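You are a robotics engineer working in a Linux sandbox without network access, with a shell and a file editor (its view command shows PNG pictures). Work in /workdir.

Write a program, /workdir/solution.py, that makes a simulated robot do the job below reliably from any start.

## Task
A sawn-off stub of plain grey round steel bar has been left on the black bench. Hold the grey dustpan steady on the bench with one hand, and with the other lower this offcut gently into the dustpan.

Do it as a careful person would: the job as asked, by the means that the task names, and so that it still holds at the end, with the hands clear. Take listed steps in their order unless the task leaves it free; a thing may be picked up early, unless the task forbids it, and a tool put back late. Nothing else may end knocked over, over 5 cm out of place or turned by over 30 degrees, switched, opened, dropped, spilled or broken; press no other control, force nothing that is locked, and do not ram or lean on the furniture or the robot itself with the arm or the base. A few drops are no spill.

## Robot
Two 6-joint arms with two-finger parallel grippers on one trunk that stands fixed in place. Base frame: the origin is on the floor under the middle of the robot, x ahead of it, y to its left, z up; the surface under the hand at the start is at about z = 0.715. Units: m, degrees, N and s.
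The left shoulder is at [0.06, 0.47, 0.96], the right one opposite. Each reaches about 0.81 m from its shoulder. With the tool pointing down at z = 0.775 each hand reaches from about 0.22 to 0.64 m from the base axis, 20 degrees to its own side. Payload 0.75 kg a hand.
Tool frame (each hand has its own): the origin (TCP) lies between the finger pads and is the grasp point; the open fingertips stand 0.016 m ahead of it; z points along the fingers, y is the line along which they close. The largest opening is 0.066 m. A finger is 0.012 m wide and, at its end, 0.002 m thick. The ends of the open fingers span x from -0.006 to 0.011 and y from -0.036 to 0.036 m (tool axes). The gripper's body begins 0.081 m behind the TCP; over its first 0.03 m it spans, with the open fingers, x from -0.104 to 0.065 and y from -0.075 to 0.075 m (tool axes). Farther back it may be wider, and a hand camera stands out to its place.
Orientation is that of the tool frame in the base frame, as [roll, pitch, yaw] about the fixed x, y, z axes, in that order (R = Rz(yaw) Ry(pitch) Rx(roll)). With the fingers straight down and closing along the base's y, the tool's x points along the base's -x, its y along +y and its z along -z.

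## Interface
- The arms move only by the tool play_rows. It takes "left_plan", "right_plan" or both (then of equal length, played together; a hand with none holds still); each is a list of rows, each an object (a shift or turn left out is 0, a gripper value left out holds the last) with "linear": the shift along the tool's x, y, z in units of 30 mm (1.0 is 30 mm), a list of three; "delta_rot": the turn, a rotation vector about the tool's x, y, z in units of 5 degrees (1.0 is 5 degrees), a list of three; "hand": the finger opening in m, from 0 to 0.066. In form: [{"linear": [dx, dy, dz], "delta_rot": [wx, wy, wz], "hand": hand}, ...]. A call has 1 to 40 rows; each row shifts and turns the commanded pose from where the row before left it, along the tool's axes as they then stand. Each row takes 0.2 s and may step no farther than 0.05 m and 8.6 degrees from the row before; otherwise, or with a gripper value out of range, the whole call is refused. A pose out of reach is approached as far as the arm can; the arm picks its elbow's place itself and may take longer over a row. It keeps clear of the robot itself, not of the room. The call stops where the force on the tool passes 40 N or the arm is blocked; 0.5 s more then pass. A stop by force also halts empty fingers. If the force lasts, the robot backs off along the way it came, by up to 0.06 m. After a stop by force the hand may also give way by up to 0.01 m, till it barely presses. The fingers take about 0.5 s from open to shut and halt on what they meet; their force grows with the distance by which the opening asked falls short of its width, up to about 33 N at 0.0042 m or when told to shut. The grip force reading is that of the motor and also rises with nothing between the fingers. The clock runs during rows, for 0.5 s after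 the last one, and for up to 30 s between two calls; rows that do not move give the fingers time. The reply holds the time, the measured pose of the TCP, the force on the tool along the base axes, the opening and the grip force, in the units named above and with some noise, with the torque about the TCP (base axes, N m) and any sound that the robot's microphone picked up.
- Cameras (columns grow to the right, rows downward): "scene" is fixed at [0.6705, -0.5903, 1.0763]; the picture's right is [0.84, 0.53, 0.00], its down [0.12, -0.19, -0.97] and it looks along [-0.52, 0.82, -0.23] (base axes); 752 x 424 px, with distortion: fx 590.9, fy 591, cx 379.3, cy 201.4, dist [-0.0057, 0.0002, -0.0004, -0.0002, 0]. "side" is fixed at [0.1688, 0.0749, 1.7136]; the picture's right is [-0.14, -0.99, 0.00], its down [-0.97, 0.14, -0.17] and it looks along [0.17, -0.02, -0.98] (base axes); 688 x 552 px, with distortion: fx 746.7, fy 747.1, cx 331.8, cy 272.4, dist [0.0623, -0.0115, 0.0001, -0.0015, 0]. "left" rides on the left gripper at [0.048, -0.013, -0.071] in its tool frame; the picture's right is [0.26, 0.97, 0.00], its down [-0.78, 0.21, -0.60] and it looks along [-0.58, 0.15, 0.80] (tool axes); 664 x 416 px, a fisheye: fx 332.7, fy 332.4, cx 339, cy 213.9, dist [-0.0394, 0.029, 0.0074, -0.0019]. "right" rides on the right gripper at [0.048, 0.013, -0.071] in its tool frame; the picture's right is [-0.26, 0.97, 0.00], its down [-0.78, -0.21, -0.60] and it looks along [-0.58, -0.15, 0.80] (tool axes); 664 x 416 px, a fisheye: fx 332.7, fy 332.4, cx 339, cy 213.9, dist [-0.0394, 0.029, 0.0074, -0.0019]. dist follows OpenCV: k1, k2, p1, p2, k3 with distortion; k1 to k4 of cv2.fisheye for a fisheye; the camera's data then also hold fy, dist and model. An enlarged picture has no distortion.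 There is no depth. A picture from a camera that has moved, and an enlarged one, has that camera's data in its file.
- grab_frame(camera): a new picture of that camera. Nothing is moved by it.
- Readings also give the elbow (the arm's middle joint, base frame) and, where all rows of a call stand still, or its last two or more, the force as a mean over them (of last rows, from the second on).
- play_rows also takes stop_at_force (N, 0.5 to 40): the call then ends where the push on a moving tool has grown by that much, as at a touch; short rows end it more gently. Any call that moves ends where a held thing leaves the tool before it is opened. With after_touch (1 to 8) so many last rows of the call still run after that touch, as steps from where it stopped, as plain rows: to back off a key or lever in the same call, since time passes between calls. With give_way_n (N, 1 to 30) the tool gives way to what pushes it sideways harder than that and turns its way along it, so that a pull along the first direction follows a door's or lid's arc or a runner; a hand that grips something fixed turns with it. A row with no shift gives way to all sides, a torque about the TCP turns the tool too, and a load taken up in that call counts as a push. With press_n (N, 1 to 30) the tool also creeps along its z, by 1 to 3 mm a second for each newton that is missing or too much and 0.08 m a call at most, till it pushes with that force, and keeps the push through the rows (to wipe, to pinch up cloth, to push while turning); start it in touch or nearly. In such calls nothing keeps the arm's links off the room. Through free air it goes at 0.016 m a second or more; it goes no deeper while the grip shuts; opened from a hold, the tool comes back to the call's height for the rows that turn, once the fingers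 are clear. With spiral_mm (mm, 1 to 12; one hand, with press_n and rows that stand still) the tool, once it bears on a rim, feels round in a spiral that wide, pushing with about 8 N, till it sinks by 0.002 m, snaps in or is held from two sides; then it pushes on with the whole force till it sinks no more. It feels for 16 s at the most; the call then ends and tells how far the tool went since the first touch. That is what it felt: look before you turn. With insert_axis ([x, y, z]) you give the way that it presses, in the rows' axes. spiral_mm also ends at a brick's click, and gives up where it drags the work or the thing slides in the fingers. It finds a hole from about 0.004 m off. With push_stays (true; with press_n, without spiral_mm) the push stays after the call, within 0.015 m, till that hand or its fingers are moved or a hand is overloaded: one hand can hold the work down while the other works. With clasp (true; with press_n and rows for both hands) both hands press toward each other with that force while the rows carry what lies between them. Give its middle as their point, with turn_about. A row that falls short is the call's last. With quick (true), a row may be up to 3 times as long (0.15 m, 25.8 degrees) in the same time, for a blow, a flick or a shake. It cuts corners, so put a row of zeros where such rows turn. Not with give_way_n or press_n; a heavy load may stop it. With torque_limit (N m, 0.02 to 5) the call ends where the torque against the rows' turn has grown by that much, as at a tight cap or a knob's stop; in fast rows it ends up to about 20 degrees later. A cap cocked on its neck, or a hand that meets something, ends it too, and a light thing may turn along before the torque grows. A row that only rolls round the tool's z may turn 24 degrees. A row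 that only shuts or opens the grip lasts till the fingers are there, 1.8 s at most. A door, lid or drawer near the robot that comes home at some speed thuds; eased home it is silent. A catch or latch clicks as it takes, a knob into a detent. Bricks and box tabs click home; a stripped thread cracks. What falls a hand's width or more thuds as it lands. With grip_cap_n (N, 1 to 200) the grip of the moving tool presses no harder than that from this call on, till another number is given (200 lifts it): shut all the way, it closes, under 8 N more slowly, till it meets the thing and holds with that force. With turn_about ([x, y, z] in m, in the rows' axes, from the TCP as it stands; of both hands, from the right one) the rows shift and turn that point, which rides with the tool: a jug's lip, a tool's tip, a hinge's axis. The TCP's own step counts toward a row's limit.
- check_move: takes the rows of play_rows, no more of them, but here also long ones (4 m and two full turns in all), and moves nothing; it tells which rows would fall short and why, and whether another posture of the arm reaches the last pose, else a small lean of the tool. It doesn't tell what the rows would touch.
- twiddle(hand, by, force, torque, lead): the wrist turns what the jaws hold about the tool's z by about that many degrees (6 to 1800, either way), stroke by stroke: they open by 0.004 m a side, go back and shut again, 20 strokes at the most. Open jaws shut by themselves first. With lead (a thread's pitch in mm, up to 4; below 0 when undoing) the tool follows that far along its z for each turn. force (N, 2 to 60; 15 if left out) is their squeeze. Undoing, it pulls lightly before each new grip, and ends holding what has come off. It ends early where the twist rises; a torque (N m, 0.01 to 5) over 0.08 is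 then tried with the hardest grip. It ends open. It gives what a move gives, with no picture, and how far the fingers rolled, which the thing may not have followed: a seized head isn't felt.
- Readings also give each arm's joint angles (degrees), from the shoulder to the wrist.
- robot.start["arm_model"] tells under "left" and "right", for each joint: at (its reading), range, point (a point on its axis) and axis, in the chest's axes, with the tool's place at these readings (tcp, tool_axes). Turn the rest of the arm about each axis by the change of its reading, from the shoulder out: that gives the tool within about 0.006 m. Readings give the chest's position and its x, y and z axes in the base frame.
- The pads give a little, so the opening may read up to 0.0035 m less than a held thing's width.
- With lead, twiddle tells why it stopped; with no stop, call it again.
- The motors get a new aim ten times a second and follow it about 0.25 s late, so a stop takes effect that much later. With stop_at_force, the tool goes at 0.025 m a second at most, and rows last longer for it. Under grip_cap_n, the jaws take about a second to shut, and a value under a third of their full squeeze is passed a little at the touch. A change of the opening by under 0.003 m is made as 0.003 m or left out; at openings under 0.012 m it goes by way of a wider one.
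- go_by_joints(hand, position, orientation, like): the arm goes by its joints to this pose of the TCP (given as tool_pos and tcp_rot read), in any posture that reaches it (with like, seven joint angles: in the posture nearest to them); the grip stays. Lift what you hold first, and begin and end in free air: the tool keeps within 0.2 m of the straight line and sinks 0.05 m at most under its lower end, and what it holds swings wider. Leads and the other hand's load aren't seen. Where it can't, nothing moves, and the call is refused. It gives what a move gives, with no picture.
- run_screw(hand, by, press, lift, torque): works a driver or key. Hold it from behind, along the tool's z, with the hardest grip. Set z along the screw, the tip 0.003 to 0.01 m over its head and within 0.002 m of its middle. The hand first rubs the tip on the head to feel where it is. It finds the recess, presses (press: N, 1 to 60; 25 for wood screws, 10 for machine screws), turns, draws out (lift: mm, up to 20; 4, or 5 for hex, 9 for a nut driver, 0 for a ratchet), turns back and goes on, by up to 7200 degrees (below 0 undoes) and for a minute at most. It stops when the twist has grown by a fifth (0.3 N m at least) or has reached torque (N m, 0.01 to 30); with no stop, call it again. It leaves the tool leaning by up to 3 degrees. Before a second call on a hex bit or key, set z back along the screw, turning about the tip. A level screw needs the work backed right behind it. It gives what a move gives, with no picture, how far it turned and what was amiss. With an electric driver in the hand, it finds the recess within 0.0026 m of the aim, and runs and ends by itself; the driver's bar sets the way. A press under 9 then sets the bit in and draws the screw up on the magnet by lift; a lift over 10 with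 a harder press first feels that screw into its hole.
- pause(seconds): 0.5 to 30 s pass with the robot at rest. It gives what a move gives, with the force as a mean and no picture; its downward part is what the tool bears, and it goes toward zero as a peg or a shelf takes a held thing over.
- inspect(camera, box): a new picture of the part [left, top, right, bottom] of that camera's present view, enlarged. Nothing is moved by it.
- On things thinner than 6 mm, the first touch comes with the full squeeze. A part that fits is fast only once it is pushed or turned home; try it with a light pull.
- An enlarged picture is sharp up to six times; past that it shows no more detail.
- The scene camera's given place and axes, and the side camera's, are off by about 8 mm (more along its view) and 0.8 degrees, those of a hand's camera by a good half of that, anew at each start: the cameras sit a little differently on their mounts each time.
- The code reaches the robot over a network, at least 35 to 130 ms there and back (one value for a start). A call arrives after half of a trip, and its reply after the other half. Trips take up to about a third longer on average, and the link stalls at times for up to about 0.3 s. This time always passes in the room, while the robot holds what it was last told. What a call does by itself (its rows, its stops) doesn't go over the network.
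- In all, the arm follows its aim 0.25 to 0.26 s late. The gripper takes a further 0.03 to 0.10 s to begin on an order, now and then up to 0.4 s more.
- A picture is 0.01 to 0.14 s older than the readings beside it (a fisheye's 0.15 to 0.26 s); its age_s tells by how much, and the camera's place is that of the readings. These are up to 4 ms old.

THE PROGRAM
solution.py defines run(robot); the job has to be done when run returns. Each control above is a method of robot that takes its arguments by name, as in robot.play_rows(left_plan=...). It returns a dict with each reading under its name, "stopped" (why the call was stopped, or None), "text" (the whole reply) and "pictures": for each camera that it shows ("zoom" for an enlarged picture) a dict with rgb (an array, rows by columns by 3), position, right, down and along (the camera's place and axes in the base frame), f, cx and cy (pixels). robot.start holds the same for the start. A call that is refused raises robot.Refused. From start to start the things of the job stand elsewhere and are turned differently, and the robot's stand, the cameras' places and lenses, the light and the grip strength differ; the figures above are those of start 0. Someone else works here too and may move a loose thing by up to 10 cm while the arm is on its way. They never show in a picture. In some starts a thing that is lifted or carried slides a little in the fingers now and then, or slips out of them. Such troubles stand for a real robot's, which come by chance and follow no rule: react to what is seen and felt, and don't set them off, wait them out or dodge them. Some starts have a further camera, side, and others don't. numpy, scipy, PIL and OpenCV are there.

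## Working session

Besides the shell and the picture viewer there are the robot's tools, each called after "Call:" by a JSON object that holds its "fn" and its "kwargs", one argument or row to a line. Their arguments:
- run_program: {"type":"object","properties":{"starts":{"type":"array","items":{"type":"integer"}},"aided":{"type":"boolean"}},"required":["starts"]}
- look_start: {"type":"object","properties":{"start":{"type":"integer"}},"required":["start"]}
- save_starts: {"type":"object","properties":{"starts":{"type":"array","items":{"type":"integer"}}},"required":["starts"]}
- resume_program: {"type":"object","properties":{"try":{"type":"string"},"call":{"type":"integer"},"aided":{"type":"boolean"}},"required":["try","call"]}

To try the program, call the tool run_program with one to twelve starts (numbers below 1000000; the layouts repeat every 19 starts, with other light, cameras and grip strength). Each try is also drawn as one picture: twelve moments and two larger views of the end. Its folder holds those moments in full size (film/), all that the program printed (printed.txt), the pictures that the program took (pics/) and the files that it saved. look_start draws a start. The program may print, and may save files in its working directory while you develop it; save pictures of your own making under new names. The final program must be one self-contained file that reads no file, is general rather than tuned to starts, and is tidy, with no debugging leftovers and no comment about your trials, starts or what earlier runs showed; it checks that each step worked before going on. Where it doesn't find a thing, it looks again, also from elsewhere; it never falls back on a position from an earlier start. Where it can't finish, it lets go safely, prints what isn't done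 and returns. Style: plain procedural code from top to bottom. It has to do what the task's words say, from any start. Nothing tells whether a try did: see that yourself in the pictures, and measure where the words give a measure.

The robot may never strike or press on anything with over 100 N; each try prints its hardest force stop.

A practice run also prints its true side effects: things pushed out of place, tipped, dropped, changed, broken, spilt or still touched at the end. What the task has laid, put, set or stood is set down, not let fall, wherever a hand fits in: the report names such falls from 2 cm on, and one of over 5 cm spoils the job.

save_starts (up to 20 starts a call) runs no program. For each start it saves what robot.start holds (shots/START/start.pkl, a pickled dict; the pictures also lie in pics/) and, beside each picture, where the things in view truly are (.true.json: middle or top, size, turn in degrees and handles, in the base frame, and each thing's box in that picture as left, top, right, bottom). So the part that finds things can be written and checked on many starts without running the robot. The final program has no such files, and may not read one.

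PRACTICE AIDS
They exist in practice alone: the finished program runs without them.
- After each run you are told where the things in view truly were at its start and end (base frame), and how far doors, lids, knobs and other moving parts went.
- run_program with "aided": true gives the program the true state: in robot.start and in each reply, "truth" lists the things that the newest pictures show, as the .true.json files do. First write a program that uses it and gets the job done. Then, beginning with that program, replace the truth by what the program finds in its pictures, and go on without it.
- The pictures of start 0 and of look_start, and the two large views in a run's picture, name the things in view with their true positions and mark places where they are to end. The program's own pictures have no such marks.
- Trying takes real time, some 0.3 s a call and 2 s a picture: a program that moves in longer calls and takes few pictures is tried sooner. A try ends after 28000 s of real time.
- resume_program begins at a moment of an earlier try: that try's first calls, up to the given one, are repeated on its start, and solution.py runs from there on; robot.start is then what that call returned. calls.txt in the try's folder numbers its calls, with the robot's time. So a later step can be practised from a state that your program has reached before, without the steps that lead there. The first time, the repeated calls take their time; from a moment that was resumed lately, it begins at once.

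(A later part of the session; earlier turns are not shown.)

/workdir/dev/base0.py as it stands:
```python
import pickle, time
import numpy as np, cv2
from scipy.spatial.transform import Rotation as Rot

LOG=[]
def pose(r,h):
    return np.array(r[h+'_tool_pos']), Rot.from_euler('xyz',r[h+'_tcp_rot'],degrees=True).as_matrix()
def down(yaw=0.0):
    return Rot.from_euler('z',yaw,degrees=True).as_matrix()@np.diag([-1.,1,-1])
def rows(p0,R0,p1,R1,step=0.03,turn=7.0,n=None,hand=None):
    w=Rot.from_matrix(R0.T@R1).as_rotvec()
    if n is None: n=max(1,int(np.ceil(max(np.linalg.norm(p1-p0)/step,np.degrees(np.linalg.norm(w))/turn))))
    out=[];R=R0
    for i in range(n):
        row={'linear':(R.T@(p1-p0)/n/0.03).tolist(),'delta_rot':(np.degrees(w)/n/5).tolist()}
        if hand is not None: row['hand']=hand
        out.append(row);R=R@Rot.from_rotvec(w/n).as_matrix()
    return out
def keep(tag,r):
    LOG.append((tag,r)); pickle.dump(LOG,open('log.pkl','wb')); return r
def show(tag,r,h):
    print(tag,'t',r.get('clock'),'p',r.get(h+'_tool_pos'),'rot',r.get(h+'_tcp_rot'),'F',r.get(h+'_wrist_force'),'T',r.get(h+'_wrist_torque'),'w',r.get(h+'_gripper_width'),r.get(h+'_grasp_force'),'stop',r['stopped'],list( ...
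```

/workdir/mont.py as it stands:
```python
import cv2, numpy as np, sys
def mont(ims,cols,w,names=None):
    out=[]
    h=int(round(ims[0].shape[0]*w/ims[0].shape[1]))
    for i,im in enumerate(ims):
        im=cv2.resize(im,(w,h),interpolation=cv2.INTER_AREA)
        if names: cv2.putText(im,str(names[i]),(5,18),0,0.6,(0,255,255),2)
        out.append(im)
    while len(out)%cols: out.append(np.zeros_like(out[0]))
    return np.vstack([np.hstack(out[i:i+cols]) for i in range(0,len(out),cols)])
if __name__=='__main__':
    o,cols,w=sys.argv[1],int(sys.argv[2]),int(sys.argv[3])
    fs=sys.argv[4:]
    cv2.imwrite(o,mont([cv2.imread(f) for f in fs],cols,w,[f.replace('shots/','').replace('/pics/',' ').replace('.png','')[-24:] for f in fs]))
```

View /workdir/v/b.jpg

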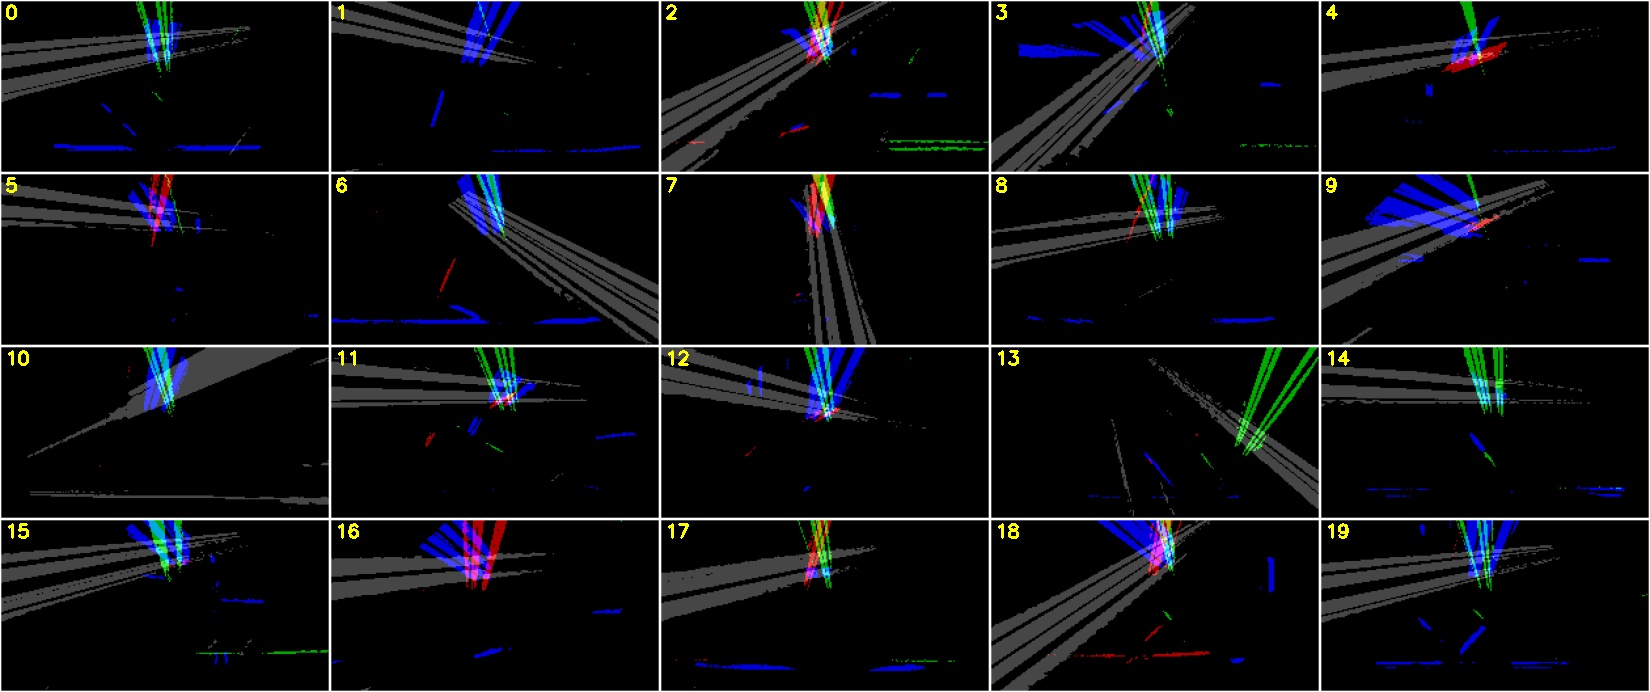

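```bash
cd /workdir && df -h . | tail -1
cat dev/base0.py - > solution.py <<'E'
def run(robot):
    r=keep('start',robot.start)
    f=open('out.txt','w')
    T={t['name']:t for t in r['truth']}
    b=np.array(T['steel blank']['centre'])
    cmd={h:pose(r,h) for h in('left','right')}
    def note(tag,rr,pic=False):
        h='right';tr=''
        if pic:
            g=robot.grab_frame(camera=h);rr['pictures']=g['pictures'];rr['truth']=g['truth']
            tr=[(t['centre'],t['tilt'],t['foot_top_z']) for t in g['truth'] if t['name']=='steel blank']
        print(tag,np.round(cmd[h][0][2],4),rr[h+'_tool_pos'],rr[h+'_tcp_rot'],rr.get(h+'_mean force',rr[h+'_wrist_force']),rr[h+'_gripper_width'],rr[h+'_grasp_force'],rr['stopped'] or '',tr,[l for l in rr['text'].split('\n') if not l.startswith(('left','right','chest','clock'))] or '',file=f,flush=True)
        keep(tag,rr)
    def go(h,p,R,tag,pic=False,step=0.03,**k):
        rr=robot.play_rows(**{h+'_plan':rows(*cmd[h],np.array(p),R,step=step)+[{},{}]},**k);cmd[h]=(np.array(p),R)
        note(tag,rr,pic)
    go('right',[0.3,-0.2,1.0],down(),'r0')
    p,R=cmd['right']
    if abs(b[0]-0.339)<.005:
        a=np.array([0.1,-0.2,0.9]);print('top',robot.check_move(right_plan=rows(p,R,a,R,n=1)+rows(a,R,a-[0,0,0.078],R,n=39))['text'],file=f)
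        for z,yaw in((0.79,0),(0.79,90),(0.76,0),(0.76,90)):
            a=np.array([0.28,-0.2,z]);print(z,yaw,robot.check_move(right_plan=rows(p,R,a,down(yaw),n=1)+rows(a,down(yaw),a-[0.117,0,0],down(yaw),n=39))['text'].split('(')[-1][:60],file=f)
    pitch=30 if abs(b[0]-0.339)<.005 else 0
    R=down(60)@Rot.from_euler('y',-pitch,degrees=True).as_matrix()
    g=b+[0,0,0.017]-0.003*R[:,0]-([0.005,0.003,0] if pitch else [0.006,0.006,0.008])
    go('right',g-0.14*R[:,2],R,'a1',True)
    go('right',g-0.06*R[:,2],R,'a2',True)
    go('right',g,R,'a3',True,0.01)
    note('shut',robot.play_rows(right_plan=[{'hand':0},{},{},{}]),True)
    go('right',g+[0,0,0.04],R,'lift',True,0.008)
    note('wait',robot.pause(seconds=3),True)
    for k in range(1,17): go('right',g+[0,0,0.04-0.003*k],R,'d%d'%k,k in(8,11,14,16))
    go('right',g+[0,0,0.04],R,'lift',True,0.008)
    go('right',g+[0,0,0.028],R,'pre',False,0.004)
    go('right',g+[0,0,-0.02],R,'guard',True,0.002,stop_at_force=6)
    note('still',robot.play_rows(right_plan=[{},{},{}]))
    note('open',robot.play_rows(right_plan=[{'hand':0.066},{},{},{}]),True)
    note('up',robot.play_rows(right_plan=[{'linear':[0,0,-0.5]}]*6),True)
E
```

```text
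/dev/vda        252G  1.7G   80G   3% /
```

Call:
{"fn": "run_program", "kwargs": {
  "starts": [7,14],
  "aided": true
}}

```text
start 7: the program ran to its end; ended at 47 s after 48 calls; force stops 1, the hardest at 40 N; side effects: none; picture: runs/005_start7/film.png
truly, at the start (base frame, m): dustpan middle [0.374, 0.157, 0.747], turned -84.0 degrees; steel blank middle [0.339, -0.281, 0.745], turned 60.0 degrees; flanged bushing middle [0.53, -0.144, 0.732], turned -90.0 degrees; flanged bushing middle [0.53, -0.195, 0.732], turned -50.0 degrees; pocket tray middle [0.505, -0.22, 0.723], turned -90.0 degrees; flanged bushing middle [0.53, -0.245, 0.732], turned -10.0 degrees
truly, at the end (base frame, m): dustpan middle [0.374, 0.157, 0.747], turned -84.0 degrees; steel blank middle [0.336, -0.281, 0.745], turned 64.0 degrees; pocket tray middle [0.505, -0.22, 0.723], turned -90.0 degrees; flanged bushing middle [0.53, -0.245, 0.732], turned -10.0 degrees; bench scale tare button middle [0.474, -0.515, 0.734], slid to -0.0 (shut 0.0, open 0.002); flanged bushing middle [0.53, -0.195, 0.732], turned -50.0 degrees; flanged bushing middle [0.53, -0.144, 0.732], turned -90.0 degrees; bench scale middle [0.56, -0.46, 0.724], turned -90.0 degrees; marker pen middle [0.635, -0.21, 0.724], turned -82.0 degrees; hex key middle [0.695, -0.23, 0.717], turned -102.0 degrees; gauge lifting lever middle [0.735, -0.493, 0.9], turned to 0.0 degrees (shut 0.0, open 60.0)
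truly, parts that move: bench scale tare button slides from 0 (shut) to 2 (open) mm: -0 at the start, -0 to -0 on the way, -0 at the end; gauge power button slides from 0 (shut) to 3 (open) mm: -0 at the start, -0 to -0 on the way, -0 at the end; gauge lifting lever turns from 0 (shut) to 60 (open) degrees: 0 at the start, 0 to 0 on the way, 0 at the end

start 14: the program ran to its end; ended at 51 s after 43 calls; force stops 0; side effects: none; picture: runs/005_start14/film.png
truly, at the start (base frame, m): dustpan middle [0.349, 0.178, 0.747], turned -141.0 degrees; steel blank middle [0.321, -0.234, 0.745], turned 170.0 degrees; flanged bushing middle [0.511, -0.194, 0.732], turned -90.0 degrees; flanged bushing middle [0.511, -0.245, 0.732], turned -50.0 degrees; pocket tray middle [0.486, -0.27, 0.723], turned -90.0 degrees
truly, at the end (base frame, m): dustpan middle [0.349, 0.178, 0.747], turned -141.0 degrees; steel blank middle [0.316, -0.236, 0.745], turned 170.0 degrees; pocket tray middle [0.486, -0.27, 0.723], turned -90.0 degrees; flanged bushing middle [0.511, -0.245, 0.732], turned -50.0 degrees; flanged bushing middle [0.511, -0.194, 0.732], turned -90.0 degrees; flanged bushing middle [0.511, -0.295, 0.732], turned -10.0 degrees; marker pen middle [0.616, -0.26, 0.724], turned -82.0 degrees; bench scale middle [0.541, -0.51, 0.724], turned -90.0 degrees; hex key middle [0.676, -0.28, 0.717], turned -102.0 degrees
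```

```bash
cd /workdir && cut -c1-330 runs/005_start7/out.txt; echo; grep -E '^(a3|shut|lift|wait|d[89]|d1[0-9]|guard|still|open|up)' runs/005_start14/out.txt | cut -c1-250
```

```text
r0 1.0 [0.3019, -0.1988, 0.9947] [-179.4, -0.6, 179.8] [9.82, 11.82, 2.67] 0.066 0.1   
top right hand would fall short: row 29, 30, 31, 32, 33, 34, 35, 36, 37, 38, 39, 40 (row 29: the arm would meet the robot's body; short by 0.006 m and 0.0 degrees; no clear posture reaches the last pose from here)
0.79 0 row 30: the arm would meet the robot's body; short by 0.005 
0.79 90 row 18: the arm would meet the robot's body; short by 0.004 
0.76 0 row 19: the arm would meet the robot's body; short by 0.003 
0.76 90 row 18: the arm would meet the robot's body; short by 0.006 
a1 0.8847 [0.3023, -0.3408, 0.8888] [-179.4, 31.3, -119.4] [0.78, 0.55, 5.96] 0.066 0.0  [([0.339, -0.281, 0.745], 0, [0.715, 0.775])] 
a2 0.8155 [0.3175, -0.3063, 0.8155] [179.7, 30.9, -120.2] [-8.43, -4.59, 4.35] 0.066 0.0  [([0.339, -0.281, 0.745], 0, [0.715, 0.775])] 
a3 0.7635 [0.3345, -0.2797, 0.765] [-180.0, 30.6, -120.2] [-7.36, -4.49, 7.55] 0.066 0.0  [([0.339, -0.281, 0.745], 0, [0.715, 0.775])] 
shut 0.7635 [0.3347, -0.2791, 0.765] [179.9, 30.7, -120.3] [-7.58, -3.45, 8.32] 0.0447 30.7  [([0.34, -0.281, 0.745], 0, [0.715, 0.775])] 
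lift 0.8035 [0.3323, -0.2826, 0.7978] [178.8, 29.5, -120.6] [4.91, 3.55, -7.89] 0.0 23.5 stopped in row 8 (right hand): the held thing left the tool; the commanded pose is now the measured one [([0.334, -0.289, 0.745], 0, [0.715, 0.775])] ['stopped in row 8 (right hand): the held thing left the tool; the commanded pose is now th
wait 0.8035 [0.3333, -0.2822, 0.7984] [178.9, 29.8, -120.6] [0.19, 1.78, 0.76] 0.0 23.5  [([0.334, -0.289, 0.745], 0, [0.715, 0.775])] 
d1 0.8005 [0.3347, -0.2822, 0.7986] [179.4, 30.3, -120.1] [-1.68, 0.7, 4.23] 0.0 23.8   
d2 0.7975 [0.335, -0.2821, 0.7964] [179.4, 30.3, -120.2] [-1.6, -0.37, 5.12] 0.0 23.7   
d3 0.7945 [0.3351, -0.2819, 0.7935] [179.2, 30.3, -120.5] [-2.16, -2.58, 5.37] 0.0 23.4   
d4 0.7915 [0.3366, -0.2812, 0.7933] [179.6, 30.7, -120.3] [-6.12, -4.0, 13.33] 0.0 23.9   
d5 0.7885 [0.3373, -0.2807, 0.7932] [179.9, 31.1, -120.1] [-7.29, -3.99, 16.65] 0.0 23.8   
d6 0.7855 [0.3386, -0.2796, 0.7931] [-179.9, 31.5, -120.0] [-10.65, -5.17, 21.43] 0.0 23.7   
d7 0.7825 [0.3402, -0.2788, 0.793] [-179.6, 31.9, -119.9] [-15.81, -7.57, 27.62] 0.0 22.9   
d8 0.7795 [0.3415, -0.2778, 0.7935] [-179.3, 32.5, -119.7] [-16.95, -7.86, 31.35] 0.0 23.4  [([0.339, -0.285, 0.745], 1, [0.715, 0.776])] 
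d9 0.7765 [0.342, -0.2773, 0.7934] [-179.5, 32.8, -119.8] [-1.6, 1.5, -0.5] 0.0 23.3 stopped in row 2 (right hand): the force on the tool passed its limit at 40 N (the readings are from after the stop); the commanded pose is now the measured one  ['stops so far: 1, the hardest at 40 N', 'stopped in row 2 (right hand): the force 
d10 0.7735 [0.3445, -0.2769, 0.7941] [-178.7, 33.2, -119.5] [-0.24, -1.44, 4.26] 0.0 23.5   ['stops so far: 1, the hardest at 40 N']
d11 0.7705 [0.3458, -0.2764, 0.7934] [-178.3, 33.6, -119.3] [-6.04, -3.2, 13.16] 0.0 23.7  [([0.341, -0.284, 0.745], 1, [0.715, 0.776])] ['stops so far: 1, the hardest at 40 N']
d12 0.7675 [0.347, -0.2755, 0.7938] [-178.0, 34.0, -119.1] [-6.86, -3.72, 16.25] 0.0 23.7   ['stops so far: 1, the hardest at 40 N']
d13 0.7645 [0.3482, -0.2747, 0.7938] [-177.8, 34.5, -119.1] [-11.04, -5.4, 21.51] 0.0 23.7   ['stops so far: 1, the hardest at 40 N']
d14 0.7615 [0.3498, -0.2737, 0.7943] [-177.5, 34.9, -119.0] [-13.57, -7.05, 25.94] 0.0 23.9  [([0.343, -0.283, 0.747], 5, [0.714, 0.78])] ['stops so far: 1, the hardest at 40 N']
d15 0.7585 [0.3519, -0.2726, 0.7946] [-177.2, 35.5, -118.9] [-14.79, -6.85, 29.85] 0.0 23.2   ['stops so far: 1, the hardest at 40 N']
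d16 0.7555 [0.3541, -0.2711, 0.7949] [-176.8, 36.1, -118.8] [-13.42, -7.0, 32.82] 0.0 24.2  [([0.345, -0.281, 0.748], 10, [0.713, 0.783])] ['stops so far: 1, the hardest at 40 N']
lift 0.8035 [0.3398, -0.2798, 0.8138] [-179.7, 31.9, -119.7] [6.09, 3.62, -8.27] 0.0 23.3  [([0.34, -0.284, 0.745], 0, [0.715, 0.775])] ['stops so far: 1, the hardest at 40 N']
pre 0.7915 [0.3447, -0.2769, 0.8131] [-178.5, 33.5, -119.4] [2.12, -0.82, 4.37] 0.0 23.5   ['stops so far: 1, the hardest at 40 N']
guard 0.7435 [0.345, -0.2776, 0.7934] [-178.8, 33.1, -119.7] [-0.7, 0.9, -3.6] 0.0 23.7 stopped in row 12 (right hand): the force on the tool changed by as much as was asked; the commanded pose now lies on the row's line, as far along as the tool got [([0.34, -0.284, 0.745], 0, [0.715, 0.775])] ['stops so far: 1, the hardest at 
still 0.7435 [0.3455, -0.2777, 0.7934] [-178.6, 33.2, -119.8] [3.97, -0.6, -0.9] 0.0 24.2   ['stops so far: 1, the hardest at 40 N']
open 0.7435 [0.3473, -0.278, 0.7947] [-178.4, 33.3, -119.7] [0.78, -0.95, 0.36] 0.0658 0.1  [([0.336, -0.281, 0.745], 0, [0.715, 0.775])] ['stops so far: 1, the hardest at 40 N']
up 0.7435 [0.3195, -0.3192, 0.8658] [-178.7, 32.7, -119.4] [10.6, 5.9, -6.3] 0.066 0.0  [([0.336, -0.281, 0.745], 0, [0.715, 0.775])] ['stops so far: 1, the hardest at 40 N']

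a3 0.754 [0.3189, -0.233, 0.76] [179.9, 0.9, -119.9] [1.26, 0.72, 5.67] 0.066 0.1  [([0.321, -0.234, 0.745], 0, [0.715, 0.775])] 
shut 0.754 [0.3191, -0.2329, 0.7598] [-180.0, 0.9, -120.0] [2.45, 1.02, 8.25] 0.0449 21.0  [([0.32, -0.233, 0.745], 0, [0.715, 0.775])] 
lift 0.794 [0.3113, -0.2389, 0.7824] [179.2, -1.5, -119.9] [4.92, 4.82, -18.11] 0.0449 21.2  [([0.311, -0.239, 0.768], 2, [0.737, 0.799])] 
wait 0.794 [0.3117, -0.2388, 0.7829] [179.2, -1.4, -119.9] [5.3, 5.67, -17.46] 0.0449 20.6  [([0.311, -0.239, 0.769], 2, [0.738, 0.799])] 
d8 0.77 [0.3162, -0.2351, 0.7712] [179.8, 0.4, -119.9] [0.62, 1.42, -0.38] 0.0449 21.1  [([0.317, -0.235, 0.756], 1, [0.726, 0.787])] 
d9 0.767 [0.3158, -0.2356, 0.768] [179.8, 0.3, -119.9] [-1.52, -0.39, -1.09] 0.0449 20.5   
d10 0.764 [0.3159, -0.2354, 0.7656] [179.8, 0.3, -119.9] [-1.19, -1.15, -0.53] 0.0449 21.0   
d11 0.761 [0.3159, -0.2349, 0.7629] [179.8, 0.4, -119.9] [0.69, 0.09, -0.57] 0.0449 21.2  [([0.316, -0.235, 0.748], 1, [0.718, 0.778])] 
d12 0.758 [0.3157, -0.235, 0.7602] [179.8, 0.4, -119.9] [1.24, -0.03, -0.26] 0.0449 21.2   
d13 0.755 [0.3161, -0.2346, 0.76] [179.8, 0.6, -120.1] [-1.07, -3.21, 7.29] 0.0449 20.8   
d14 0.752 [0.317, -0.234, 0.7599] [179.9, 0.8, -120.1] [-4.56, -4.6, 14.26] 0.0449 21.6  [([0.317, -0.234, 0.745], 0, [0.715, 0.775])] 
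d15 0.749 [0.318, -0.233, 0.7592] [180.0, 1.3, -120.2] [-6.85, -5.29, 22.82] 0.0449 20.6   
d16 0.746 [0.3182, -0.2324, 0.7583] [-179.9, 1.4, -120.1] [-8.02, -7.38, 24.07] 0.0449 20.8  [([0.319, -0.233, 0.745], 0, [0.715, 0.775])] 
lift 0.794 [0.3103, -0.2398, 0.7814] [179.1, -1.4, -119.8] [4.62, 5.11, -18.22] 0.0449 21.3  [([0.309, -0.24, 0.768], 2, [0.737, 0.799])] 
guard 0.734 [0.3162, -0.2358, 0.7586] [179.7, 0.3, -120.0] [1.5, -0.6, 2.2] 0.0449 20.6 stopped in row 15 (right hand): the force on the tool changed by as much as was asked; the commanded pose now lies on the row's line, as far along as the tool got
still 0.734 [0.3163, -0.2358, 0.7586] [179.7, 0.3, -120.0] [-3.0, -3.0, 0.05] 0.0449 21.5   
open 0.734 [0.3161, -0.2351, 0.7586] [179.6, 0.4, -120.0] [-5.11, -3.95, -0.06] 0.0658 0.0  [([0.316, -0.236, 0.745], 0, [0.715, 0.775])] 
up 0.734 [0.312, -0.2376, 0.8383] [179.1, -0.8, -119.9] [-1.0, -1.7, -8.5] 0.0658 0.1  [([0.316, -0.236, 0.745], 0, [0.715, 0.775])] 
```

```bash
cd /workdir && python3 mont.py v/b.jpg 4 480 $(ls runs/005_start7/pics/*_right.png | sed -n 3,6p) $(ls runs/005_start14/pics/*_right.png | sed -n 3,6p)
```

```text
(no output)
```

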